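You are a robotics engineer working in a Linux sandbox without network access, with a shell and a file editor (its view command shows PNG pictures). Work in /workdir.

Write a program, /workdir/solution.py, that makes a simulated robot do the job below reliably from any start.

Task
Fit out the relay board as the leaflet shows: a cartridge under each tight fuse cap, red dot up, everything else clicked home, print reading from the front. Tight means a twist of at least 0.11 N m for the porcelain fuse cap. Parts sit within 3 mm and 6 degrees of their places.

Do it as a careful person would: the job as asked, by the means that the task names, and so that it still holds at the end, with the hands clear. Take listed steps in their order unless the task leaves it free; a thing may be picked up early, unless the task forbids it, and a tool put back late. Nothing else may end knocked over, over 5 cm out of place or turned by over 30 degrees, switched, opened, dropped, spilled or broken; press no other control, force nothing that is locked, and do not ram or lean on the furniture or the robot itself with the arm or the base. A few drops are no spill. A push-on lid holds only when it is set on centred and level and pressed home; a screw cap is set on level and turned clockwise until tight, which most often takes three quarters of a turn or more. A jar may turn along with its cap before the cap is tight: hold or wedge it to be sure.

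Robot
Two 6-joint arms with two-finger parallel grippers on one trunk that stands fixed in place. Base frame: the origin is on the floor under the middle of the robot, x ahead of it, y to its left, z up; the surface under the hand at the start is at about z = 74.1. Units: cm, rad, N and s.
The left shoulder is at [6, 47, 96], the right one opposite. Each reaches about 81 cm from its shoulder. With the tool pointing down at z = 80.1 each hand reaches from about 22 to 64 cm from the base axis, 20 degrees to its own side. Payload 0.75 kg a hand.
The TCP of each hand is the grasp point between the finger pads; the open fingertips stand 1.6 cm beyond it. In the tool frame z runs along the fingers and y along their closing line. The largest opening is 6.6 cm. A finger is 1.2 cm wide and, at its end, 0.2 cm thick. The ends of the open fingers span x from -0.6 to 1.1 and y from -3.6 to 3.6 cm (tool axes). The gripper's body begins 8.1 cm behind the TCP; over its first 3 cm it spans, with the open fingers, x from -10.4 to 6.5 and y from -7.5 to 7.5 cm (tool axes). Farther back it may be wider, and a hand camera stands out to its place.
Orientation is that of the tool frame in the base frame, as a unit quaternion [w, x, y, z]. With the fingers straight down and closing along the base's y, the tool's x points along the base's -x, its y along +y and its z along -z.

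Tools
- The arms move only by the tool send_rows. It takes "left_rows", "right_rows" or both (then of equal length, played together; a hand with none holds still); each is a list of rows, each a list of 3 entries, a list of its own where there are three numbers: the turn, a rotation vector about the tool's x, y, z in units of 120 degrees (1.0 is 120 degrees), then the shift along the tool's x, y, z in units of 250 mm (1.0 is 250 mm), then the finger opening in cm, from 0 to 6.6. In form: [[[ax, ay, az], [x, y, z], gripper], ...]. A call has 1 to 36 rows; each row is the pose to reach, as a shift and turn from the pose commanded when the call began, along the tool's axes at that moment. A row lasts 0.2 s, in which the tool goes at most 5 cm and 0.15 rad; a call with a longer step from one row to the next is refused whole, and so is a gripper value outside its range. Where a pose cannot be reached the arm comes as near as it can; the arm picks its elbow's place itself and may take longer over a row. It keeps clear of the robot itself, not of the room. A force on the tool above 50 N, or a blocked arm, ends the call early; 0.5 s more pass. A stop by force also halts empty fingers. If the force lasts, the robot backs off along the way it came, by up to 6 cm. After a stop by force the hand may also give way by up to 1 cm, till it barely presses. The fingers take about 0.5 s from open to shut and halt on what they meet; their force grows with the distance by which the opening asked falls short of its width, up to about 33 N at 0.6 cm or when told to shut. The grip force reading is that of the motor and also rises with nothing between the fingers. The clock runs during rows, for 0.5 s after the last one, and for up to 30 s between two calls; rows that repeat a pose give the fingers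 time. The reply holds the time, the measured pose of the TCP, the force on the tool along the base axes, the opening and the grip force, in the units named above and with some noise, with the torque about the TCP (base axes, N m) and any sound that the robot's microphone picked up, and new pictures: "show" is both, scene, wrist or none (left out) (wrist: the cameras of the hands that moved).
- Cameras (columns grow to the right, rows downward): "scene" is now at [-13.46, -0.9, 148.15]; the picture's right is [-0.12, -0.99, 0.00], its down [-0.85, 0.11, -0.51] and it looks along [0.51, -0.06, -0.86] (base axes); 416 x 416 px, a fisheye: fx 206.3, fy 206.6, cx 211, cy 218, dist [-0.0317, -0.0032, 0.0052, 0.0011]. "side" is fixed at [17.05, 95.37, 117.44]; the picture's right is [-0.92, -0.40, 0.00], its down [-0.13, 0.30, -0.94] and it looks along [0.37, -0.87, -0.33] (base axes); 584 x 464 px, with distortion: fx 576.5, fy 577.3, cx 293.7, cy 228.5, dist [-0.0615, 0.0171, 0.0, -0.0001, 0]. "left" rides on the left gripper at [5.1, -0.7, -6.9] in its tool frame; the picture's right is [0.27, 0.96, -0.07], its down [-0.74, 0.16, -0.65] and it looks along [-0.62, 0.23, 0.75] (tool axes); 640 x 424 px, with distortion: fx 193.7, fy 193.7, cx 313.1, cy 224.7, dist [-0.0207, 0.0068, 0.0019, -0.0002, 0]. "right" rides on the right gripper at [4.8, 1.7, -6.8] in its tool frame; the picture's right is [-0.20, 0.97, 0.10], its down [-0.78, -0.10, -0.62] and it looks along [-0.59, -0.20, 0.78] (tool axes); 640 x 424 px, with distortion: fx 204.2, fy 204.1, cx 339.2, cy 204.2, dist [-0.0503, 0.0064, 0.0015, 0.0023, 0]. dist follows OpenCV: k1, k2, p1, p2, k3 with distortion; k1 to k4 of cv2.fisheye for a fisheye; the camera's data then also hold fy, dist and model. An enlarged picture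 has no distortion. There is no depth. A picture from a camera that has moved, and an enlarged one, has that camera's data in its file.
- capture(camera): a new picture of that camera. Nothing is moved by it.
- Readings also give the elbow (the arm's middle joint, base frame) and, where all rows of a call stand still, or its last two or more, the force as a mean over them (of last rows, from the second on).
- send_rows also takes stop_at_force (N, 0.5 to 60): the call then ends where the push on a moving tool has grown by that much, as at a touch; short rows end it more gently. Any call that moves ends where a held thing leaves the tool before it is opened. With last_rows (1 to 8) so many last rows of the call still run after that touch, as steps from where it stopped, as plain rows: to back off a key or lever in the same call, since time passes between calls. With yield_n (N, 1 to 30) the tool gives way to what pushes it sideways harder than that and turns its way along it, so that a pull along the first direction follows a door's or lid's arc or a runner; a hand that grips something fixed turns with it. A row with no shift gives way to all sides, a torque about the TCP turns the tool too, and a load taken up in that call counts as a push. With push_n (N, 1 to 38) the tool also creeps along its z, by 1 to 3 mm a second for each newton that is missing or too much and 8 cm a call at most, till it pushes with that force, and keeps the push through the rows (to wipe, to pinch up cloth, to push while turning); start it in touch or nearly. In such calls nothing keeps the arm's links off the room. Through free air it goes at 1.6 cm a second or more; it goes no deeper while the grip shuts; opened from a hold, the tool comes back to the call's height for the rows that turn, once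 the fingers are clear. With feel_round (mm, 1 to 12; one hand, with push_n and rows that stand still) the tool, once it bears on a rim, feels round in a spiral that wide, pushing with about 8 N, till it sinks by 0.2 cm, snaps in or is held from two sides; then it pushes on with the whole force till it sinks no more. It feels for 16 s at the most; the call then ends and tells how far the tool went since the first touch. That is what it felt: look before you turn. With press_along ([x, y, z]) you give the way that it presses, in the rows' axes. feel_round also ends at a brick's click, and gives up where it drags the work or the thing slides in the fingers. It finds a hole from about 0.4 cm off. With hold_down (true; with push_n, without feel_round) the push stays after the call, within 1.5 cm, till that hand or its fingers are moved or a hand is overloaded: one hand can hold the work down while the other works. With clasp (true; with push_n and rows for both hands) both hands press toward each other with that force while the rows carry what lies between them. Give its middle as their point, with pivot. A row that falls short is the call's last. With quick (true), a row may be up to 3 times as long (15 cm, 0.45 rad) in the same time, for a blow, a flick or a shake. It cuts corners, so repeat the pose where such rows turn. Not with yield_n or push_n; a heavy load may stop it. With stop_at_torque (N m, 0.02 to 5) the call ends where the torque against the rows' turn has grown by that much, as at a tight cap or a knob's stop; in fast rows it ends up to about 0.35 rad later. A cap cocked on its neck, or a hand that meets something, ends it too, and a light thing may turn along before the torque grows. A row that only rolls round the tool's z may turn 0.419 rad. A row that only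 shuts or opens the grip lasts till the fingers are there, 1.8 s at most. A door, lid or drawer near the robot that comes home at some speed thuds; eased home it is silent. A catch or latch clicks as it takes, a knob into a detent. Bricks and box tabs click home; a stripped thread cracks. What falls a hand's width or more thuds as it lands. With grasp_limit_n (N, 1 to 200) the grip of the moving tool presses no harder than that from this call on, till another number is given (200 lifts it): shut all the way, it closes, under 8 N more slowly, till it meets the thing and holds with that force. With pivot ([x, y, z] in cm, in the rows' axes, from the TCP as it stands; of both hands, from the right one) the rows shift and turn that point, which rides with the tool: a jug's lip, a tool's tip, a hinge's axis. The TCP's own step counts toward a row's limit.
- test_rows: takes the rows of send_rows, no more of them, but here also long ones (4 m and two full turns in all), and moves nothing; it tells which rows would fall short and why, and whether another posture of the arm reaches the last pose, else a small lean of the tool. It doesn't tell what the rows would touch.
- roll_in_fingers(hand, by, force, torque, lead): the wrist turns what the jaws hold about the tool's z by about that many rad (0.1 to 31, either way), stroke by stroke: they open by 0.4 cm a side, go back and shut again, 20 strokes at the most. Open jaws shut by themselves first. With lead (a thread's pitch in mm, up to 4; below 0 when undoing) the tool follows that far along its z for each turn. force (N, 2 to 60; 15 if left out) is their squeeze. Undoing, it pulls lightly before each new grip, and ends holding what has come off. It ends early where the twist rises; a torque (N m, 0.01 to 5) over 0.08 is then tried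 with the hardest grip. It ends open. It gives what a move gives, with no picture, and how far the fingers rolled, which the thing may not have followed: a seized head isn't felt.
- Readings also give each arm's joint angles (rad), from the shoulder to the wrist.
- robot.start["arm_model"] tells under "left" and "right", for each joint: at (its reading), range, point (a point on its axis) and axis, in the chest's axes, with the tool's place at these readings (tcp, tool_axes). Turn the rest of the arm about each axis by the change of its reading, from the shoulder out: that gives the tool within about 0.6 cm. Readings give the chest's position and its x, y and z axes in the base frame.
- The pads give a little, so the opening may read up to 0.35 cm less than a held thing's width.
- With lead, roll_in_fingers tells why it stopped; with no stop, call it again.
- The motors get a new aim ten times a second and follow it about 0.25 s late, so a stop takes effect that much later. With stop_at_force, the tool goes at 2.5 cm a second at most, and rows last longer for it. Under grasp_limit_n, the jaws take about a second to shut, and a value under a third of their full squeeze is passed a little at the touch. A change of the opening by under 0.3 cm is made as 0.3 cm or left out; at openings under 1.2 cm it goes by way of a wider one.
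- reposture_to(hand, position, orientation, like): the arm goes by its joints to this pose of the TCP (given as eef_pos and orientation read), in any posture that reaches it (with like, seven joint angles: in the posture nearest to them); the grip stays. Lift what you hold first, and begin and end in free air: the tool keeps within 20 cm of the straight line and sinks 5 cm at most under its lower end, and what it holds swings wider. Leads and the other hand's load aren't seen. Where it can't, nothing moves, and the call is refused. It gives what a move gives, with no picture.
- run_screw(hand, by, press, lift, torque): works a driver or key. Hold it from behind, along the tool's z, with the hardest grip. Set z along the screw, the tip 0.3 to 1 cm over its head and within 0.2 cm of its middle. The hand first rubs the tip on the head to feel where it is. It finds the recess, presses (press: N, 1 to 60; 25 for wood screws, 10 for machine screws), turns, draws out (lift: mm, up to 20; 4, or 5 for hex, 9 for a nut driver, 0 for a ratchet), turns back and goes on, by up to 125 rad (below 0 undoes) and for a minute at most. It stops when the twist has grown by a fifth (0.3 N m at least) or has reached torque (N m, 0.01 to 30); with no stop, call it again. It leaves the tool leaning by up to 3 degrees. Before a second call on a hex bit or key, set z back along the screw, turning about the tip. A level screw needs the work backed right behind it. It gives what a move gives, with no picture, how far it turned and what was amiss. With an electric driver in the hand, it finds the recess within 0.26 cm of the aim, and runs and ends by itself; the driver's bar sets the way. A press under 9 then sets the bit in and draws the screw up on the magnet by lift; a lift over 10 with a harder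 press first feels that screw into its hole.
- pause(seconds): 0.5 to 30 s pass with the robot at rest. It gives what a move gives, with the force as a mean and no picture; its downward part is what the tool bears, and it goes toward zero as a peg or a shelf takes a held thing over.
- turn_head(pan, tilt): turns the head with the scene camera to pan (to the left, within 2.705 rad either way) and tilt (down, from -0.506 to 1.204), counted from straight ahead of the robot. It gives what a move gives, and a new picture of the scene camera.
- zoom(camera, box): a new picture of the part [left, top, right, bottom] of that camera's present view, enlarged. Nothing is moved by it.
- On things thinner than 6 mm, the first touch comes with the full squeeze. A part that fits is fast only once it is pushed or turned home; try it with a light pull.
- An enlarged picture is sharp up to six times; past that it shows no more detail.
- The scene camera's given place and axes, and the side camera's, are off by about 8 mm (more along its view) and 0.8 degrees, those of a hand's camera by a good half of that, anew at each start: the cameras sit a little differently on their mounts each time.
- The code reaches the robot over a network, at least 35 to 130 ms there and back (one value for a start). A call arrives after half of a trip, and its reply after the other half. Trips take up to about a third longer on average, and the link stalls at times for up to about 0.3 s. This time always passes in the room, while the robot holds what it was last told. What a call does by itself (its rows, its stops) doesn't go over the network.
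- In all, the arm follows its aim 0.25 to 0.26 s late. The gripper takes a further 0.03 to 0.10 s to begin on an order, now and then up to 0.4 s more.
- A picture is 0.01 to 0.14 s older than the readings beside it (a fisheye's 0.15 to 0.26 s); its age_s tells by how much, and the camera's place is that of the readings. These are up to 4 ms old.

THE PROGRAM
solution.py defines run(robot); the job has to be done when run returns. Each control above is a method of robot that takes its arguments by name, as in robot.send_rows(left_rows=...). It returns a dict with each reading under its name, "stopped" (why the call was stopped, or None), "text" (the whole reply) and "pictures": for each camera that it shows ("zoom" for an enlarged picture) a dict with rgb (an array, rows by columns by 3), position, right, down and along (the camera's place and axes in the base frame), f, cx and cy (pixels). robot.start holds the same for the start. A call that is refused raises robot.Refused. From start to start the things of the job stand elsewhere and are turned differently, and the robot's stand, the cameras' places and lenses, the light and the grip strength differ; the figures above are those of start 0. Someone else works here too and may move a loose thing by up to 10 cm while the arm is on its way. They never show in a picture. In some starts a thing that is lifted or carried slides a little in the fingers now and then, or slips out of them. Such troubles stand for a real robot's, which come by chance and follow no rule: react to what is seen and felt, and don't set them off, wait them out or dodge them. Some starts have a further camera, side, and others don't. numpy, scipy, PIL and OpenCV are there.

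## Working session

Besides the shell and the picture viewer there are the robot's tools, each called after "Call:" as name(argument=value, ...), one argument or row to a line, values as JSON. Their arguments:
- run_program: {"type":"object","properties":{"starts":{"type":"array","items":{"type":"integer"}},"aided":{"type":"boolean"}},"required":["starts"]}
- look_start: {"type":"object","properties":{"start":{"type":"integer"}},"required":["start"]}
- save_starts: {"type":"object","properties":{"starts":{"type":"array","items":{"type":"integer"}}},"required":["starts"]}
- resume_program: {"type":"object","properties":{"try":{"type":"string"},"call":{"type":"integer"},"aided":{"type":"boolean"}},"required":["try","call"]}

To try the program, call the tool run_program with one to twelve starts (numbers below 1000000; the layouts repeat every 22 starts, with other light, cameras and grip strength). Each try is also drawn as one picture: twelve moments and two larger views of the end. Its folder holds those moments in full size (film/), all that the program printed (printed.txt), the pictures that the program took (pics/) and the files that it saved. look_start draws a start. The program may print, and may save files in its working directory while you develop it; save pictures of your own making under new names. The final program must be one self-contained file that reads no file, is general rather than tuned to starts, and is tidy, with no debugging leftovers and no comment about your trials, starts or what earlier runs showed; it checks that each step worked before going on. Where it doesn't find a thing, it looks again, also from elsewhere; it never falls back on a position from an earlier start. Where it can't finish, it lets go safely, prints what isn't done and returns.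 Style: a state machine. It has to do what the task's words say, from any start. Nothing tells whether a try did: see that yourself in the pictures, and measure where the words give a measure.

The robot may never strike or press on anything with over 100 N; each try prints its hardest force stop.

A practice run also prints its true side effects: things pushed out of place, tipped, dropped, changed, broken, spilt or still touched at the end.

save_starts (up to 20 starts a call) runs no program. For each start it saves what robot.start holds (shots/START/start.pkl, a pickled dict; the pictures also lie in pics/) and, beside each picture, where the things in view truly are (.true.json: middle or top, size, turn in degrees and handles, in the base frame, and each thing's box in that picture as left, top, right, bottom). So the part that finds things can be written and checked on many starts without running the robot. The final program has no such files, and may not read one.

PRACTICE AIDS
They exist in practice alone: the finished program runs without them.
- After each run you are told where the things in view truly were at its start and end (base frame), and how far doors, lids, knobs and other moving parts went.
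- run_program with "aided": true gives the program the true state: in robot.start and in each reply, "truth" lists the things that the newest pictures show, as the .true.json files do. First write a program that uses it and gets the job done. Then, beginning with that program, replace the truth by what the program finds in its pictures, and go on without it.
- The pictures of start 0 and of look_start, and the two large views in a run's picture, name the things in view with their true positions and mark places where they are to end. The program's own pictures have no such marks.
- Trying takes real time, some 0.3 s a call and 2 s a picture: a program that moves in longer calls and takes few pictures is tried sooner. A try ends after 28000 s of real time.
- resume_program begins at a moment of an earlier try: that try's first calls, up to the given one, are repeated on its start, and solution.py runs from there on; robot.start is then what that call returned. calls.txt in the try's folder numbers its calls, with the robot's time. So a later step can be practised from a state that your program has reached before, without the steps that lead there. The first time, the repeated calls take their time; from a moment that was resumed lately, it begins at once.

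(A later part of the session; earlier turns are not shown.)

Call:
run_program(
  starts=[57,58,59,60,61,62,63,64,65,66,67,68],
)

```text
start 57: the program ran to its end; ended at 2035 s after 1142 calls; force stops 0; side effects: none; picture: runs/036_start57/film.png
truly, at the start (base frame, cm): fuse cartridge middle [51.5, 29.4, 77.3], turned -95.0 degrees; fuse cartridge middle [50.1, 37.1, 77.3], turned -132.0 degrees; fuse cartridge middle [47.1, 46.4, 77.3], turned -72.0 degrees; porcelain fuse cap middle [58.5, 28.2, 76.8], turned -76.0 degrees; porcelain fuse cap middle [58.9, 35.4, 76.8], turned -31.0 degrees; porcelain fuse cap middle [58.4, 41.1, 76.8], turned 15.0 degrees; blue plug-in relay middle [46.1, 28.0, 76.8], turned -83.0 degrees; orange plug-in relay middle [36.3, 26.5, 76.8], turned 122.0 degrees; orange plug-in relay middle [32.6, -5.5, 76.8], turned 115.0 degrees; blue plug-in relay middle [45.6, 33.7, 76.8], turned -70.0 degrees; plug-in timer middle [28.9, 29.8, 78.1], turned -64.0 degrees; plug-in timer middle [41.4, -24.5, 78.1], turned -80.0 degrees; auxiliary contact block middle [46.5, -15.3, 76.6], turned -93.0 degrees; green terminal block middle [31.9, 43.1, 76.3], turned 76.0 degrees; orange terminal block middle [35.6, 33.3, 76.3], turned 85.0 degrees; duct cover middle [58.5, -22.1, 75.4], turned -62.0 degrees
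truly, at the end (base frame, cm): fuse cartridge middle [57.8, 15.0, 79.2], turned -123.0 degrees; fuse cartridge middle [58.3, 9.2, 79.2], turned 152.0 degrees; fuse cartridge middle [57.4, 20.8, 79.2], turned -103.0 degrees; porcelain fuse cap middle [57.4, 20.8, 80.2], turned 97.0 degrees; porcelain fuse cap middle [57.8, 15.0, 80.2], turned 108.0 degrees; porcelain fuse cap middle [58.3, 9.2, 80.2], turned -98.0 degrees; blue plug-in relay middle [50.4, 4.4, 79.0], turned -85.0 degrees; orange plug-in relay middle [49.5, 15.0, 79.0], turned -85.0 degrees; orange plug-in relay middle [49.9, 9.7, 79.0], turned -85.0 degrees; blue plug-in relay middle [49.1, 20.2, 79.0], turned -85.0 degrees; plug-in timer middle [51.1, -4.7, 80.2], turned -86.0 degrees; plug-in timer middle [59.4, -4.0, 80.3], turned -85.0 degrees; auxiliary contact block middle [58.8, 2.8, 83.8], turned -87.0 degrees; green terminal block middle [39.7, 14.5, 77.9], turned -86.0 degrees; orange terminal block middle [40.9, -0.1, 77.9], turned -85.0 degrees; duct cover middle [43.6, 14.3, 78.5], turned -85.0 degrees
Setback: a pose is out of reach
Setback: the hand does not get to its place
The relay board is fitted out.

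start 58: the program ran to its end; ended at 1476 s after 944 calls; force stops 0; side effects: none; picture: runs/036_start58/film.png
truly, at the start (base frame, cm): fuse cartridge middle [57.3, 25.2, 77.2], turned -82.0 degrees; fuse cartridge middle [55.7, 33.8, 77.2], turned -107.0 degrees; fuse cartridge middle [51.7, 43.4, 77.2], turned -57.0 degrees; porcelain fuse cap middle [62.0, 27.5, 76.7], turned -70.0 degrees; porcelain fuse cap middle [66.3, 34.3, 76.7], turned -74.0 degrees; porcelain fuse cap middle [71.9, 39.0, 76.7], turned 23.0 degrees; blue plug-in relay middle [33.5, 16.1, 76.7], turned -83.0 degrees; orange plug-in relay middle [34.8, 28.8, 76.7], turned -113.0 degrees; orange plug-in relay middle [47.2, 26.1, 76.7], turned -110.0 degrees; blue plug-in relay middle [40.7, 29.7, 76.7], turned -72.0 degrees; plug-in timer middle [32.9, -8.1, 78.0], turned -104.0 degrees; plug-in timer middle [40.3, -14.4, 78.0], turned -105.0 degrees; auxiliary contact block middle [49.2, -13.2, 76.5], turned -104.0 degrees; green terminal block middle [46.9, 34.5, 76.2], turned -46.0 degrees; orange terminal block middle [29.1, 35.4, 76.2], turned -53.0 degrees; duct cover middle [56.7, -19.0, 75.3], turned -103.0 degrees
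truly, at the end (base frame, cm): fuse cartridge middle [58.7, 13.1, 79.2], turned -112.0 degrees; fuse cartridge middle [58.8, 7.0, 79.2], turned -168.0 degrees; fuse cartridge middle [58.7, 19.0, 79.2], turned -86.0 degrees; porcelain fuse cap middle [58.8, 13.0, 80.2], turned -5.0 degrees; porcelain fuse cap middle [58.8, 7.0, 80.2], turned -15.0 degrees; porcelain fuse cap middle [58.7, 19.0, 80.2], turned 104.0 degrees; blue plug-in relay middle [50.3, 2.9, 78.9], turned -90.0 degrees; orange plug-in relay middle [50.3, 13.6, 78.9], turned -90.0 degrees; orange plug-in relay middle [50.3, 8.2, 78.9], turned -90.0 degrees; blue plug-in relay middle [50.2, 19.0, 78.9], turned -90.0 degrees; plug-in timer middle [58.8, -6.5, 80.3], turned -89.0 degrees; plug-in timer middle [50.4, -6.5, 80.2], turned -90.0 degrees; auxiliary contact block middle [58.8, 0.5, 83.9], turned -89.0 degrees; green terminal block middle [40.2, 13.9, 77.8], turned -90.0 degrees; orange terminal block middle [40.2, -1.0, 77.8], turned -90.0 degrees; duct cover middle [44.2, 13.5, 78.4], turned 90.0 degrees
The relay board is fitted out.

start 59: the program ran to its end; ended at 2273 s after 1019 calls; force stops 0; side effects: none; picture: runs/036_start59/film.png
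truly, at the start (base frame, cm): fuse cartridge middle [52.9, 31.8, 76.6], turned -87.0 degrees; fuse cartridge middle [53.7, 36.6, 76.6], turned -92.0 degrees; fuse cartridge middle [64.4, 39.4, 76.6], turned -129.0 degrees; porcelain fuse cap middle [65.8, 33.7, 76.2], turned -89.0 degrees; porcelain fuse cap middle [59.5, 35.5, 76.2], turned -33.0 degrees; porcelain fuse cap middle [57.1, 50.7, 76.2], turned 10.0 degrees; blue plug-in relay middle [35.1, 27.4, 76.2], turned -65.0 degrees; orange plug-in relay middle [39.1, 32.0, 76.2], turned -94.0 degrees; orange plug-in relay middle [44.2, -14.0, 76.2], turned 131.0 degrees; blue plug-in relay middle [44.2, 32.7, 76.2], turned -114.0 degrees; plug-in timer middle [31.4, 20.0, 77.4], turned 64.0 degrees; plug-in timer middle [31.6, -14.7, 77.4], turned -115.0 degrees; auxiliary contact block middle [51.1, -13.6, 76.0], turned -65.0 degrees; green terminal block middle [45.3, 46.2, 75.7], turned 88.0 degrees; orange terminal block middle [25.9, 38.0, 75.7], turned 109.0 degrees; duct cover middle [59.3, -18.7, 74.8], turned -96.0 degrees
truly, at the end (base frame, cm): fuse cartridge middle [57.7, 17.9, 78.6], turned -110.0 degrees; fuse cartridge middle [58.3, 12.2, 78.6], turned 168.0 degrees; fuse cartridge middle [57.0, 23.6, 78.6], turned 162.0 degrees; porcelain fuse cap middle [57.0, 23.6, 79.6], turned -54.0 degrees; porcelain fuse cap middle [58.3, 12.1, 79.6], turned -28.0 degrees; porcelain fuse cap middle [57.7, 17.9, 79.6], turned 44.0 degrees; blue plug-in relay middle [48.9, 22.7, 78.3], turned -84.0 degrees; orange plug-in relay middle [49.5, 17.6, 78.3], turned -84.0 degrees; orange plug-in relay middle [50.1, 12.4, 78.3], turned -84.0 degrees; blue plug-in relay middle [50.6, 7.3, 78.3], turned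 -84.0 degrees; plug-in timer middle [59.6, -0.7, 79.6], turned -84.0 degrees; plug-in timer middle [51.6, -1.6, 79.6], turned -84.0 degrees; auxiliary contact block middle [59.0, 6.0, 83.1], turned -84.0 degrees; green terminal block middle [39.9, 16.9, 77.2], turned -83.0 degrees; orange terminal block middle [41.4, 2.6, 77.2], turned -83.0 degrees; duct cover middle [43.7, 16.8, 77.8], turned -84.0 degrees
Setback: the hand does not get to its place
Not done: duct cover 2 of 2.

start 60: the program ran to its end; ended at 1694 s after 1020 calls; force stops 0; side effects: none; picture: runs/036_start60/film.png
truly, at the start (base frame, cm): fuse cartridge middle [49.3, 23.3, 77.2], turned -118.0 degrees; fuse cartridge middle [49.2, 32.0, 77.2], turned -98.0 degrees; fuse cartridge middle [54.1, 36.0, 77.2], turned -99.0 degrees; porcelain fuse cap middle [59.9, 20.9, 76.7], turned -50.0 degrees; porcelain fuse cap middle [61.8, 29.7, 76.7], turned -70.0 degrees; porcelain fuse cap middle [69.1, 37.3, 76.7], turned -28.0 degrees; blue plug-in relay middle [36.0, 25.4, 76.7], turned 85.0 degrees; orange plug-in relay middle [29.4, -13.8, 76.7], turned -91.0 degrees; orange plug-in relay middle [45.9, 26.6, 76.7], turned -98.0 degrees; blue plug-in relay middle [39.1, 18.4, 76.7], turned -62.0 degrees; plug-in timer middle [33.5, 12.8, 78.0], turned 73.0 degrees; plug-in timer middle [38.4, -31.1, 78.0], turned -70.0 degrees; auxiliary contact block middle [39.3, -18.3, 76.5], turned -55.0 degrees; green terminal block middle [37.9, 33.7, 76.2], turned 62.0 degrees; orange terminal block middle [30.6, 35.2, 76.2], turned 86.0 degrees; duct cover middle [49.8, -23.9, 75.4], turned -61.0 degrees
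truly, at the end (base frame, cm): fuse cartridge middle [58.5, 8.7, 79.0], turned 150.0 degrees; fuse cartridge middle [58.4, 3.0, 79.0], turned -161.0 degrees; fuse cartridge middle [58.7, 14.2, 79.0], turned -132.0 degrees; porcelain fuse cap middle [58.5, 8.7, 80.0], turned 49.0 degrees; porcelain fuse cap middle [58.3, 3.1, 80.0], turned -1.0 degrees; porcelain fuse cap middle [58.7, 14.2, 80.0], turned 78.0 degrees; blue plug-in relay middle [50.8, 14.5, 78.8], turned -92.0 degrees; orange plug-in relay middle [50.5, 4.5, 78.8], turned -92.0 degrees; orange plug-in relay middle [50.6, 9.5, 78.8], turned -92.0 degrees; blue plug-in relay middle [50.3, -0.5, 78.8], turned -92.0 degrees; plug-in timer middle [50.1, -9.2, 80.0], turned -92.0 degrees; plug-in timer middle [58.0, -9.4, 80.0], turned -91.0 degrees; auxiliary contact block middle [58.2, -2.9, 83.4], turned -93.0 degrees; green terminal block middle [41.3, 10.1, 77.7], turned -92.0 degrees; orange terminal block middle [40.8, -3.8, 77.7], turned -92.0 degrees; duct cover middle [45.0, 9.6, 78.3], turned 89.0 degrees
The relay board is fitted out.

start 61: the program ran to its end; ended at 1540 s after 912 calls; force stops 0; side effects: none; picture: runs/036_start61/film.png
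truly, at the start (base frame, cm): fuse cartridge middle [48.1, 23.5, 75.8], turned -101.0 degrees; fuse cartridge middle [52.8, 24.6, 75.8], turned -79.0 degrees; fuse cartridge middle [48.5, 30.4, 75.8], turned -56.0 degrees; porcelain fuse cap middle [61.8, 26.8, 75.3], turned -84.0 degrees; porcelain fuse cap middle [61.2, 34.8, 75.3], turned -49.0 degrees; porcelain fuse cap middle [60.5, 41.5, 75.3], turned 6.0 degrees; blue plug-in relay middle [37.2, 21.7, 75.3], turned 76.0 degrees; orange plug-in relay middle [32.1, 16.9, 75.3], turned -83.0 degrees; orange plug-in relay middle [35.8, 36.9, 75.3], turned 178.0 degrees; blue plug-in relay middle [43.2, 29.6, 75.3], turned 120.0 degrees; plug-in timer middle [35.3, -11.3, 76.6], turned -81.0 degrees; plug-in timer middle [41.4, -17.2, 76.6], turned -109.0 degrees; auxiliary contact block middle [51.1, -16.0, 75.1], turned -94.0 degrees; green terminal block middle [42.0, 38.6, 74.8], turned -75.0 degrees; orange terminal block middle [47.1, 35.2, 74.8], turned -3.0 degrees; duct cover middle [59.2, -24.7, 73.9], turned -69.0 degrees
truly, at the end (base frame, cm): fuse cartridge middle [58.5, 6.1, 77.7], turned -153.0 degrees; fuse cartridge middle [58.7, 17.8, 77.7], turned -123.0 degrees; fuse cartridge middle [58.6, 12.0, 77.7], turned -115.0 degrees; porcelain fuse cap middle [58.6, 6.1, 78.7], turned 147.0 degrees; porcelain fuse cap middle [58.6, 12.0, 78.7], turned -171.0 degrees; porcelain fuse cap middle [58.7, 17.8, 78.7], turned -83.0 degrees; blue plug-in relay middle [50.2, 2.2, 77.5], turned -91.0 degrees; orange plug-in relay middle [50.4, 12.7, 77.5], turned -91.0 degrees; orange plug-in relay middle [50.3, 7.4, 77.5], turned -91.0 degrees; blue plug-in relay middle [50.4, 17.9, 77.5], turned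 -91.0 degrees; plug-in timer middle [58.3, -7.0, 78.7], turned -91.0 degrees; plug-in timer middle [50.1, -6.9, 78.7], turned -91.0 degrees; auxiliary contact block middle [58.5, -0.2, 82.3], turned -92.0 degrees; green terminal block middle [40.5, 13.2, 76.4], turned -91.0 degrees; orange terminal block middle [40.3, -1.4, 76.4], turned -91.0 degrees; duct cover middle [44.4, 12.7, 76.9], turned -91.0 degrees
The relay board is fitted out.

start 62: the program ran to its end; ended at 1454 s after 875 calls; force stops 0; side effects: none; picture: runs/036_start62/film.png
truly, at the start (base frame, cm): fuse cartridge middle [58.8, 28.4, 76.9], turned -91.0 degrees; fuse cartridge middle [64.8, 35.5, 76.9], turned -88.0 degrees; fuse cartridge middle [60.1, 41.3, 76.9], turned -78.0 degrees; porcelain fuse cap middle [63.8, 25.6, 76.4], turned -97.0 degrees; porcelain fuse cap middle [72.3, 33.9, 76.4], turned -9.0 degrees; porcelain fuse cap middle [65.1, 43.7, 76.4], turned 14.0 degrees; blue plug-in relay middle [43.7, 35.7, 76.4], turned -34.0 degrees; orange plug-in relay middle [42.7, 31.0, 76.4], turned -84.0 degrees; orange plug-in relay middle [48.7, 27.1, 76.4], turned -76.0 degrees; blue plug-in relay middle [48.4, 34.7, 76.4], turned -64.0 degrees; plug-in timer middle [41.8, -16.3, 77.8], turned -101.0 degrees; plug-in timer middle [40.9, -25.5, 77.8], turned -84.0 degrees; auxiliary contact block middle [51.0, -19.0, 76.1], turned -117.0 degrees; green terminal block middle [38.0, 25.7, 75.8], turned 7.0 degrees; orange terminal block middle [36.4, 30.4, 75.8], turned 78.0 degrees; duct cover middle [58.3, -25.8, 74.8], turned -103.0 degrees
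truly, at the end (base frame, cm): fuse cartridge middle [61.4, 6.0, 79.0], turned -32.0 degrees; fuse cartridge middle [61.5, 12.4, 79.0], turned -134.0 degrees; fuse cartridge middle [61.6, 18.9, 79.0], turned -109.0 degrees; porcelain fuse cap middle [61.4, 6.0, 80.1], turned -10.0 degrees; porcelain fuse cap middle [61.6, 18.9, 80.1], turned 39.0 degrees; porcelain fuse cap middle [61.5, 12.4, 80.1], turned 7.0 degrees; blue plug-in relay middle [52.2, 1.6, 78.7], turned -91.0 degrees; orange plug-in relay middle [52.3, 7.5, 78.7], turned -91.0 degrees; orange plug-in relay middle [52.3, 13.3, 78.8], turned -91.0 degrees; blue plug-in relay middle [52.5, 19.1, 78.7], turned -91.0 degrees; plug-in timer middle [61.2, -8.6, 80.2], turned -91.0 degrees; plug-in timer middle [52.0, -8.4, 80.2], turned -91.0 degrees; auxiliary contact block middle [61.3, -1.0, 84.1], turned -91.0 degrees; green terminal block middle [41.5, 13.8, 77.5], turned -91.0 degrees; orange terminal block middle [41.2, -2.3, 77.5], turned -91.0 degrees; duct cover middle [45.8, 13.2, 78.2], turned 89.0 degrees
The relay board is fitted out.

start 63: the program ran to its end; ended at 1593 s after 994 calls; force stops 0; side effects: none; picture: runs/036_start63/film.png
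truly, at the start (base frame, cm): fuse cartridge middle [57.4, 34.5, 76.1], turned -106.0 degrees; fuse cartridge middle [50.4, 40.7, 76.1], turned -81.0 degrees; fuse cartridge middle [45.8, 40.0, 76.1], turned -73.0 degrees; porcelain fuse cap middle [62.0, 32.9, 75.7], turned -70.0 degrees; porcelain fuse cap middle [61.5, 39.6, 75.7], turned -32.0 degrees; porcelain fuse cap middle [58.5, 50.1, 75.7], turned 7.0 degrees; blue plug-in relay middle [32.4, 31.1, 75.7], turned -47.0 degrees; orange plug-in relay middle [40.4, 37.9, 75.7], turned -82.0 degrees; orange plug-in relay middle [48.1, 33.0, 75.7], turned -85.0 degrees; blue plug-in relay middle [35.2, 35.2, 75.7], turned -97.0 degrees; plug-in timer middle [37.4, -13.9, 77.0], turned -93.0 degrees; plug-in timer middle [40.2, -26.2, 77.0], turned -104.0 degrees; auxiliary contact block middle [50.6, -11.8, 75.4], turned -59.0 degrees; green terminal block middle [37.3, 46.7, 75.1], turned -65.0 degrees; orange terminal block middle [53.2, 44.0, 75.1], turned -81.0 degrees; duct cover middle [58.7, -15.9, 74.2], turned -70.0 degrees
truly, at the end (base frame, cm): fuse cartridge middle [60.4, 13.7, 78.2], turned -158.0 degrees; fuse cartridge middle [58.9, 26.1, 78.2], turned -104.0 degrees; fuse cartridge middle [59.6, 19.9, 78.2], turned -107.0 degrees; porcelain fuse cap middle [60.4, 13.7, 79.3], turned 42.0 degrees; porcelain fuse cap middle [59.7, 19.9, 79.3], turned 37.0 degrees; porcelain fuse cap middle [58.9, 26.1, 79.3], turned 91.0 degrees; blue plug-in relay middle [50.1, 25.1, 78.0], turned -83.0 degrees; orange plug-in relay middle [50.8, 19.5, 78.0], turned -83.0 degrees; orange plug-in relay middle [51.5, 13.9, 78.0], turned -83.0 degrees; blue plug-in relay middle [52.1, 8.3, 78.0], turned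 -83.0 degrees; plug-in timer middle [62.1, -0.3, 79.3], turned -83.0 degrees; plug-in timer middle [53.3, -1.3, 79.3], turned -83.0 degrees; auxiliary contact block middle [61.2, 7.0, 83.1], turned -82.0 degrees; green terminal block middle [40.3, 18.6, 76.8], turned -83.0 degrees; orange terminal block middle [42.2, 3.1, 76.8], turned -83.0 degrees; duct cover middle [44.5, 18.6, 77.4], turned -83.0 degrees
Setback: stopped in row 7 (right hand): the held thing left the tool; the commanded pose is now the measured one
The relay board is fitted out.

start 64: the program ran to its end; ended at 1891 s after 1109 calls; force stops 0; side effects: none; picture: runs/036_start64/film.png
truly, at the start (base frame, cm): fuse cartridge middle [56.9, 18.7, 75.7], turned -79.0 degrees; fuse cartridge middle [55.6, 28.4, 75.7], turned -107.0 degrees; fuse cartridge middle [58.9, 36.6, 75.7], turned -81.0 degrees; porcelain fuse cap middle [61.3, 21.6, 75.2], turned -85.0 degrees; porcelain fuse cap middle [68.0, 25.7, 75.2], turned -45.0 degrees; porcelain fuse cap middle [73.2, 32.5, 75.2], turned -52.0 degrees; blue plug-in relay middle [33.9, 15.8, 75.2], turned -80.0 degrees; orange plug-in relay middle [39.6, 23.1, 75.2], turned -124.0 degrees; orange plug-in relay middle [51.2, 19.5, 75.2], turned -78.0 degrees; blue plug-in relay middle [45.6, 29.2, 75.2], turned -93.0 degrees; plug-in timer middle [27.6, -16.8, 76.6], turned -122.0 degrees; plug-in timer middle [37.1, -29.2, 76.6], turned -76.0 degrees; auxiliary contact block middle [47.5, -22.4, 74.9], turned -143.0 degrees; green terminal block middle [45.3, 36.3, 74.6], turned -84.0 degrees; orange terminal block middle [48.1, 23.5, 74.6], turned -72.0 degrees; duct cover middle [56.5, -31.1, 73.7], turned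 -100.0 degrees
truly, at the end (base frame, cm): fuse cartridge middle [60.5, 12.8, 77.8], turned -129.0 degrees; fuse cartridge middle [59.6, 0.2, 77.8], turned -51.0 degrees; fuse cartridge middle [60.1, 6.5, 77.8], turned -161.0 degrees; porcelain fuse cap middle [59.6, 0.3, 78.9], turned 78.0 degrees; porcelain fuse cap middle [60.1, 6.5, 78.9], turned 98.0 degrees; porcelain fuse cap middle [60.5, 12.8, 78.9], turned 83.0 degrees; blue plug-in relay middle [51.6, 13.5, 77.5], turned -94.0 degrees; orange plug-in relay middle [50.8, 2.2, 77.5], turned -94.0 degrees; orange plug-in relay middle [51.2, 7.9, 77.5], turned -94.0 degrees; blue plug-in relay middle [50.3, -3.6, 77.6], turned -94.0 degrees; plug-in timer middle [58.6, -13.9, 78.9], turned -95.0 degrees; plug-in timer middle [49.7, -13.3, 78.9], turned -94.0 degrees; auxiliary contact block middle [59.2, -6.6, 82.7], turned -94.0 degrees; green terminal block middle [40.6, 9.0, 76.3], turned -94.0 degrees; orange terminal block middle [39.5, -6.8, 76.3], turned -94.0 degrees; duct cover middle [44.8, 8.2, 77.0], turned -94.0 degrees
Setback: stopped in row 8 (right hand): the held thing left the tool; the commanded pose is now the measured one
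The relay board is fitted out.

start 65: the program ran to its end; ended at 1678 s after 1035 calls; force stops 0; side effects: none; picture: runs/036_start65/film.png
truly, at the start (base frame, cm): fuse cartridge middle [41.7, 35.1, 76.5], turned -115.0 degrees; fuse cartridge middle [54.0, 32.1, 76.5], turned -118.0 degrees; fuse cartridge middle [55.0, 41.0, 76.5], turned -85.0 degrees; porcelain fuse cap middle [61.7, 30.6, 76.0], turned -54.0 degrees; porcelain fuse cap middle [61.1, 35.6, 76.0], turned -44.0 degrees; porcelain fuse cap middle [59.0, 44.4, 76.0], turned 1.0 degrees; blue plug-in relay middle [31.5, 17.5, 76.0], turned -43.0 degrees; orange plug-in relay middle [33.5, 38.1, 76.0], turned -127.0 degrees; orange plug-in relay middle [33.7, 25.7, 76.0], turned -81.0 degrees; blue plug-in relay middle [48.9, 30.1, 76.0], turned -120.0 degrees; plug-in timer middle [33.4, -2.2, 77.3], turned -32.0 degrees; plug-in timer middle [30.7, -19.5, 77.3], turned -96.0 degrees; auxiliary contact block middle [49.9, -15.1, 75.8], turned -95.0 degrees; green terminal block middle [26.5, 35.1, 75.5], turned -63.0 degrees; orange terminal block middle [48.6, 37.0, 75.5], turned -87.0 degrees; duct cover middle [58.1, -16.0, 74.6], turned -76.0 degrees
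truly, at the end (base frame, cm): fuse cartridge middle [58.3, 12.0, 78.4], turned 175.0 degrees; fuse cartridge middle [57.8, 17.9, 78.4], turned -161.0 degrees; fuse cartridge middle [57.3, 23.7, 78.4], turned -111.0 degrees; porcelain fuse cap middle [57.3, 23.7, 79.5], turned 153.0 degrees; porcelain fuse cap middle [57.8, 17.9, 79.5], turned 179.0 degrees; porcelain fuse cap middle [58.3, 12.0, 79.5], turned 105.0 degrees; blue plug-in relay middle [49.0, 23.1, 78.2], turned -85.0 degrees; orange plug-in relay middle [49.4, 17.8, 78.2], turned -86.0 degrees; orange plug-in relay middle [49.9, 12.5, 78.2], turned -85.0 degrees; blue plug-in relay middle [50.4, 7.2, 78.2], turned -85.0 degrees; plug-in timer middle [59.4, -1.3, 79.5], turned -85.0 degrees; plug-in timer middle [51.1, -1.9, 79.5], turned -85.0 degrees; auxiliary contact block middle [58.9, 5.6, 83.1], turned -85.0 degrees; green terminal block middle [39.5, 17.3, 77.1], turned -85.0 degrees; orange terminal block middle [40.8, 2.6, 77.1], turned -85.0 degrees; duct cover middle [43.5, 17.1, 77.7], turned 95.0 degrees
Setback: the hand does not get to its place
The relay board is fitted out.

start 66: the program ran to its end; ended at 2020 s after 1109 calls; force stops 0; side effects: none; picture: runs/036_start66/film.png
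truly, at the start (base frame, cm): fuse cartridge middle [49.7, 31.5, 76.6], turned -73.0 degrees; fuse cartridge middle [53.9, 37.4, 76.6], turned -49.0 degrees; fuse cartridge middle [61.7, 40.8, 76.6], turned -74.0 degrees; porcelain fuse cap middle [63.2, 28.1, 76.1], turned -111.0 degrees; porcelain fuse cap middle [62.6, 36.0, 76.1], turned -44.0 degrees; porcelain fuse cap middle [71.0, 44.4, 76.1], turned 8.0 degrees; blue plug-in relay middle [34.2, 33.4, 76.1], turned 161.0 degrees; orange plug-in relay middle [34.6, 24.7, 76.1], turned 131.0 degrees; orange plug-in relay middle [48.6, 26.8, 76.1], turned -108.0 degrees; blue plug-in relay middle [35.0, 40.8, 76.1], turned 3.0 degrees; plug-in timer middle [37.0, -12.6, 77.4], turned -120.0 degrees; plug-in timer middle [42.8, -22.4, 77.4], turned -146.0 degrees; auxiliary contact block middle [46.6, -14.9, 75.9], turned -91.0 degrees; green terminal block middle [39.7, 36.3, 75.6], turned 134.0 degrees; orange terminal block middle [42.5, 25.3, 75.6], turned 172.0 degrees; duct cover middle [57.5, -16.5, 74.7], turned -71.0 degrees
truly, at the end (base frame, cm): fuse cartridge middle [60.3, 8.2, 78.6], turned -131.0 degrees; fuse cartridge middle [60.2, 20.3, 78.6], turned -79.0 degrees; fuse cartridge middle [60.2, 14.2, 78.6], turned -105.0 degrees; porcelain fuse cap middle [60.2, 20.3, 79.7], turned 49.0 degrees; porcelain fuse cap middle [60.2, 14.3, 79.7], turned -171.0 degrees; porcelain fuse cap middle [60.3, 8.2, 79.7], turned -173.0 degrees; blue plug-in relay middle [51.6, 20.2, 78.4], turned -89.0 degrees; orange plug-in relay middle [51.7, 9.4, 78.4], turned -89.0 degrees; orange plug-in relay middle [51.7, 14.8, 78.4], turned -89.0 degrees; blue plug-in relay middle [51.8, 3.9, 78.4], turned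 -89.0 degrees; plug-in timer middle [60.4, -5.4, 79.7], turned -89.0 degrees; plug-in timer middle [51.9, -5.5, 79.7], turned -90.0 degrees; auxiliary contact block middle [60.4, 1.7, 83.4], turned -89.0 degrees; green terminal block middle [41.5, 15.0, 77.2], turned -89.0 degrees; orange terminal block middle [41.7, -0.1, 77.2], turned -89.0 degrees; duct cover middle [45.5, 14.6, 77.8], turned -89.0 degrees
Setback: the hand does not get to its place
Setback: stopped in row 5 (left hand): the held thing left the tool; the commanded pose is now the measured one
Setback: stopped in row 5 (left hand): the held thing left the tool; the commanded pose is now the measured one
The relay board is fitted out.

start 67: the program ran to its end; ended at 2148 s after 1228 calls; force stops 0; side effects: none; picture: runs/036_start67/film.png
truly, at the start (base frame, cm): fuse cartridge middle [51.2, 30.6, 76.7], turned -87.0 degrees; fuse cartridge middle [45.7, 36.9, 76.7], turned -74.0 degrees; fuse cartridge middle [50.3, 47.7, 76.7], turned -82.0 degrees; porcelain fuse cap middle [58.5, 31.5, 76.2], turned -91.0 degrees; porcelain fuse cap middle [57.4, 37.5, 76.2], turned -33.0 degrees; porcelain fuse cap middle [65.0, 42.3, 76.2], turned -27.0 degrees; blue plug-in relay middle [36.7, -8.5, 76.2], turned 115.0 degrees; orange plug-in relay middle [30.7, 23.9, 76.2], turned -56.0 degrees; orange plug-in relay middle [44.0, 32.6, 76.2], turned -59.0 degrees; blue plug-in relay middle [35.8, 27.2, 76.2], turned -73.0 degrees; plug-in timer middle [35.0, 32.9, 77.6], turned 82.0 degrees; plug-in timer middle [41.9, -21.2, 77.6], turned -73.0 degrees; auxiliary contact block middle [36.1, 45.6, 75.9], turned -56.0 degrees; green terminal block middle [38.9, 39.6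, 75.6], turned -107.0 degrees; orange terminal block middle [48.9, -9.0, 75.6], turned -171.0 degrees; duct cover middle [54.6, -22.3, 74.7], turned -64.0 degrees
truly, at the end (base frame, cm): fuse cartridge middle [58.4, 17.6, 78.8], turned -112.0 degrees; fuse cartridge middle [58.9, 11.3, 78.8], turned -158.0 degrees; fuse cartridge middle [57.8, 23.9, 78.8], turned -151.0 degrees; porcelain fuse cap middle [58.9, 11.3, 79.9], turned 118.0 degrees; porcelain fuse cap middle [57.8, 23.9, 79.9], turned 59.0 degrees; porcelain fuse cap middle [58.4, 17.6, 79.9], turned 67.0 degrees; blue plug-in relay middle [50.3, 6.2, 78.5], turned -85.0 degrees; orange plug-in relay middle [49.8, 11.9, 78.5], turned -85.0 degrees; orange plug-in relay middle [49.3, 17.6, 78.5], turned -85.0 degrees; blue plug-in relay middle [48.9, 23.2, 78.5], turned -85.0 degrees; plug-in timer middle [51.1, -3.7, 79.9], turned -86.0 degrees; plug-in timer middle [60.1, -2.9, 79.9], turned -86.0 degrees; auxiliary contact block middle [59.5, 4.4, 83.8], turned -85.0 degrees; green terminal block middle [38.7, 17.0, 77.3], turned -85.0 degrees; orange terminal block middle [40.0, 1.2, 77.3], turned -85.0 degrees; duct cover middle [42.9, 16.9, 78.0], turned -85.0 degrees
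Setback: stopped in row 7 (left hand): the held thing left the tool; the commanded pose is now the measured one
Setback: the hand does not get to its place
Setback: stopped in row 13 (right hand): the held thing left the tool; the commanded pose is now the measured one
Setback: stopped in row 6 (left hand): the held thing left the tool; the commanded pose is now the measured one
The relay board is fitted out.

start 68: the program ran to its end; ended at 1594 s after 958 calls; force stops 0; side effects: none; picture: runs/036_start68/film.png
truly, at the start (base frame, cm): fuse cartridge middle [54.3, 31.1, 75.7], turned -74.0 degrees; fuse cartridge middle [44.4, 28.5, 75.7], turned -66.0 degrees; fuse cartridge middle [59.0, 42.9, 75.7], turned -86.0 degrees; porcelain fuse cap middle [62.5, 29.9, 75.3], turned -88.0 degrees; porcelain fuse cap middle [67.6, 38.2, 75.3], turned -62.0 degrees; porcelain fuse cap middle [63.6, 48.0, 75.3], turned 27.0 degrees; blue plug-in relay middle [36.3, 27.2, 75.3], turned -152.0 degrees; orange plug-in relay middle [48.2, 30.5, 75.3], turned 107.0 degrees; orange plug-in relay middle [29.6, 25.9, 75.3], turned -93.0 degrees; blue plug-in relay middle [34.1, 31.1, 75.3], turned 80.0 degrees; plug-in timer middle [34.4, -9.7, 76.5], turned -103.0 degrees; plug-in timer middle [36.6, -26.8, 76.5], turned -129.0 degrees; auxiliary contact block middle [41.5, -13.8, 75.0], turned -86.0 degrees; green terminal block middle [39.3, 40.3, 74.8], turned -78.0 degrees; orange terminal block middle [44.8, 41.3, 74.8], turned -89.0 degrees; duct cover middle [57.0, -21.5, 73.9], turned -80.0 degrees
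truly, at the end (base frame, cm): fuse cartridge middle [58.6, 10.5, 77.6], turned -132.0 degrees; fuse cartridge middle [58.3, 16.2, 77.6], turned -108.0 degrees; fuse cartridge middle [58.1, 21.9, 77.6], turned -116.0 degrees; porcelain fuse cap middle [58.1, 21.8, 78.6], turned -63.0 degrees; porcelain fuse cap middle [58.6, 10.6, 78.6], turned -68.0 degrees; porcelain fuse cap middle [58.3, 16.2, 78.6], turned -21.0 degrees; blue plug-in relay middle [50.1, 21.5, 77.4], turned -87.0 degrees; orange plug-in relay middle [50.4, 16.4, 77.3], turned -87.0 degrees; orange plug-in relay middle [50.6, 11.4, 77.4], turned -87.0 degrees; blue plug-in relay middle [50.9, 6.3, 77.3], turned -87.0 degrees; plug-in timer middle [51.3, -2.5, 78.6], turned -87.0 degrees; plug-in timer middle [59.3, -2.0, 78.6], turned -87.0 degrees; auxiliary contact block middle [58.9, 4.5, 82.0], turned -87.0 degrees; green terminal block middle [40.9, 16.3, 76.3], turned -87.0 degrees; orange terminal block middle [41.6, 2.2, 76.3], turned -87.0 degrees; duct cover middle [44.7, 16.0, 76.8], turned -87.0 degrees
Setback: the hand does not get to its place
The relay board is fitted out.
```

```bash
cd /workdir && ls runs | tail -20 && ls runs/036_start59 runs/036_start59/film && cat runs/036_start59/printed.txt && diff solution.py tmp/final_036.py && echo same
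```

```text
029_start55
029_start56
030_start53
031_start51
032_start54
033_start17
034_start17
035_start17
036_start57
036_start58
036_start59
036_start60
036_start61
036_start62
036_start63
036_start64
036_start65
036_start66
036_start67
036_start68
runs/036_start59:
calls.txt
film
film.png
pics
printed.txt
solution.py

runs/036_start59/film:
00_0s.png
01_49s.png
02_141s.png
03_217s.png
04_344s.png
05_534s.png
06_735s.png
07_965s.png
08_1193s.png
09_1471s.png
10_1868s.png
11_2273s.png
Setback: the hand does not get to its place
Not done: duct cover 2 of 2.
same
```

View /workdir/runs/036_start59/film.png

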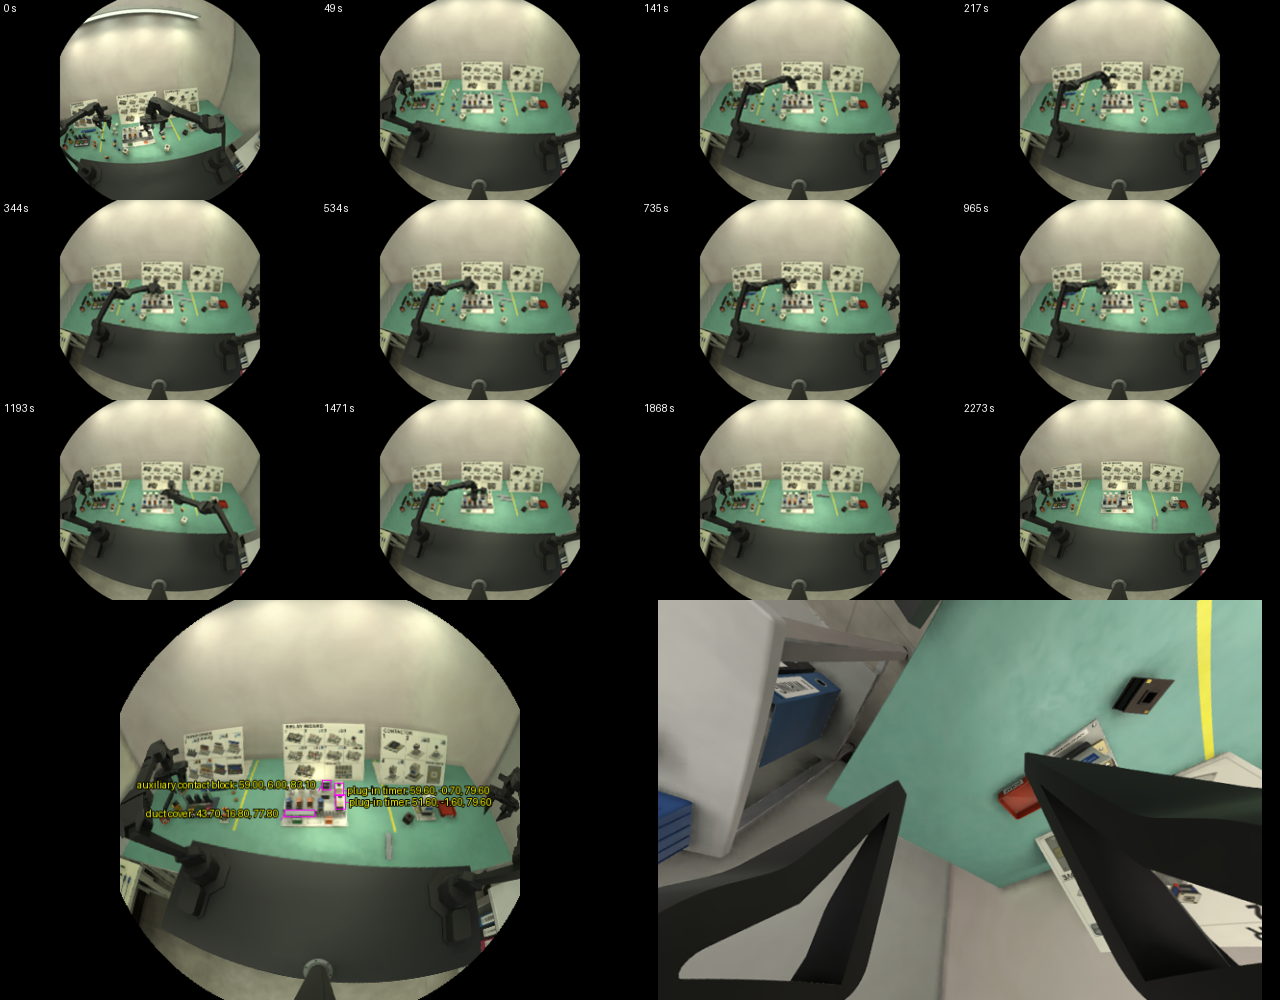

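```bash
cd /workdir && tail -150 runs/036_start59/calls.txt | cut -c1-200; ls runs/036_start59/pics | tail -40
```

```text
870 1734.8 s zoom
871 1770.2 s send_rows
872 1775.7 s send_rows
873 1775.8 s zoom
874 1781.3 s send_rows
875 1787.0 s send_rows
876 1787.1 s zoom
877 1822.7 s send_rows
878 1828.3 s send_rows
879 1828.4 s zoom
880 1832.2 s send_rows
881 1832.3 s zoom
882 1868.3 s send_rows
883 1874.2 s send_rows
884 1874.2 s zoom
885 1875.9 s send_rows
886 1877.5 s send_rows
887 1878.3 s send_rows
888 1879.8 s send_rows
889 1880.8 s send_rows
890 1882.2 s send_rows
891 1890.1 s send_rows
892 1890.2 s zoom
893 1892.5 s send_rows
894 1892.6 s zoom
895 1894.7 s send_rows
896 1896.3 s send_rows
897 1897.7 s send_rows
898 1899.6 s send_rows
899 1901.4 s send_rows
900 1906.3 s send_rows
901 1911.0 s send_rows
902 1911.1 s zoom
903 1911.2 s zoom
904 1911.3 s zoom
905 1911.4 s zoom
906 1911.5 s zoom
907 1911.6 s zoom
908 1911.8 s zoom
909 1911.9 s zoom
910 1912.0 s zoom
911 1912.1 s zoom
912 1927.6 s send_rows
913 1927.7 s zoom
914 1933.4 s send_rows
915 1933.5 s zoom
916 1966.7 s send_rows
917 1972.1 s send_rows
918 1972.2 s zoom
919 1977.8 s send_rows
920 1983.5 s send_rows
921 1983.6 s zoom
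922 2019.2 s send_rows
923 2024.8 s send_rows
924 2024.9 s zoom
925 2028.5 s send_rows
926 2028.5 s zoom
927 2064.6 s send_rows
928 2068.4 s send_rows
929 2068.5 s zoom
930 2074.3 s send_rows
931 2074.4 s zoom
932 2107.8 s send_rows
933 2107.9 s zoom
934 2108.1 s zoom
935 2108.2 s zoom
936 2108.3 s zoom
937 2108.4 s zoom
938 2108.5 s zoom
939 2108.6 s zoom
940 2108.7 s zoom
941 2108.8 s zoom
942 2108.9 s zoom
943 2117.3 s send_rows
944 2117.4 s zoom
945 2123.2 s send_rows
946 2123.3 s zoom
947 2156.8 s send_rows
948 2156.9 s zoom
949 2157.0 s zoom
950 2157.1 s zoom
951 2157.2 s zoom
952 2157.3 s zoom
953 2157.5 s zoom
954 2157.6 s zoom
955 2157.7 s zoom
956 2157.8 s zoom
957 2157.9 s zoom
958 2166.2 s send_rows
959 2166.3 s zoom
960 2168.1 s send_rows
961 2169.8 s send_rows
962 2171.4 s send_rows
963 2172.2 s send_rows
964 2173.0 s send_rows
965 2173.8 s send_rows
966 2175.2 s send_rows
967 2180.8 s send_rows
968 2186.0 s send_rows
969 2186.1 s zoom
970 2187.6 s send_rows
971 2187.7 s zoom
972 2187.9 s zoom
973 2188.8 s send_rows
974 2189.6 s send_rows
975 2190.4 s send_rows
976 2191.2 s send_rows
977 2192.7 s send_rows
978 2194.3 s send_rows
979 2195.9 s send_rows
980 2197.5 s send_rows
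981 2199.1 s send_rows
982 2200.9 s send_rows
983 2203.2 s send_rows
984 2205.0 s send_rows
985 2206.4 s send_rows
986 2206.5 s zoom
987 2206.8 s zoom
988 2216.2 s send_rows
989 2222.4 s send_rows
990 2222.5 s zoom
991 2224.4 s send_rows
992 2226.0 s send_rows
993 2227.6 s send_rows
994 2228.4 s send_rows
995 2229.2 s send_rows
996 2230.7 s send_rows
997 2236.6 s send_rows
998 2242.4 s send_rows
999 2242.5 s zoom
1000 2244.0 s send_rows
1001 2244.1 s zoom
1002 2244.3 s zoom
1003 2245.3 s send_rows
1004 2246.1 s send_rows
1005 2246.9 s send_rows
1006 2247.7 s send_rows
1007 2248.5 s send_rows
1008 2249.8 s send_rows
1009 2251.4 s send_rows
1010 2253.0 s send_rows
1011 2254.6 s send_rows
1012 2256.2 s send_rows
1013 2258.2 s send_rows
1014 2260.3 s send_rows
1015 2262.1 s send_rows
1016 2263.5 s send_rows
1017 2263.6 s zoom
1018 2263.8 s zoom
1019 2273.1 s send_rows
965_zoom.json
965_zoom.png
966_zoom.json
966_zoom.png
967_zoom.json
967_zoom.png
968_zoom.json
968_zoom.png
969_zoom.json
969_zoom.png
970_zoom.json
970_zoom.png
971_zoom.json
971_zoom.png
972_zoom.json
972_zoom.png
973_zoom.json
973_zoom.png
975_zoom.json
975_zoom.png
977_zoom.json
977_zoom.png
981_zoom.json
981_zoom.png
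984_zoom.json
984_zoom.png
987_zoom.json
987_zoom.png
989_zoom.json
989_zoom.png
992_zoom.json
992_zoom.png
995_zoom.json
995_zoom.png
997_zoom.json
997_zoom.png
998_zoom.json
998_zoom.png
999_zoom.json
999_zoom.png
```

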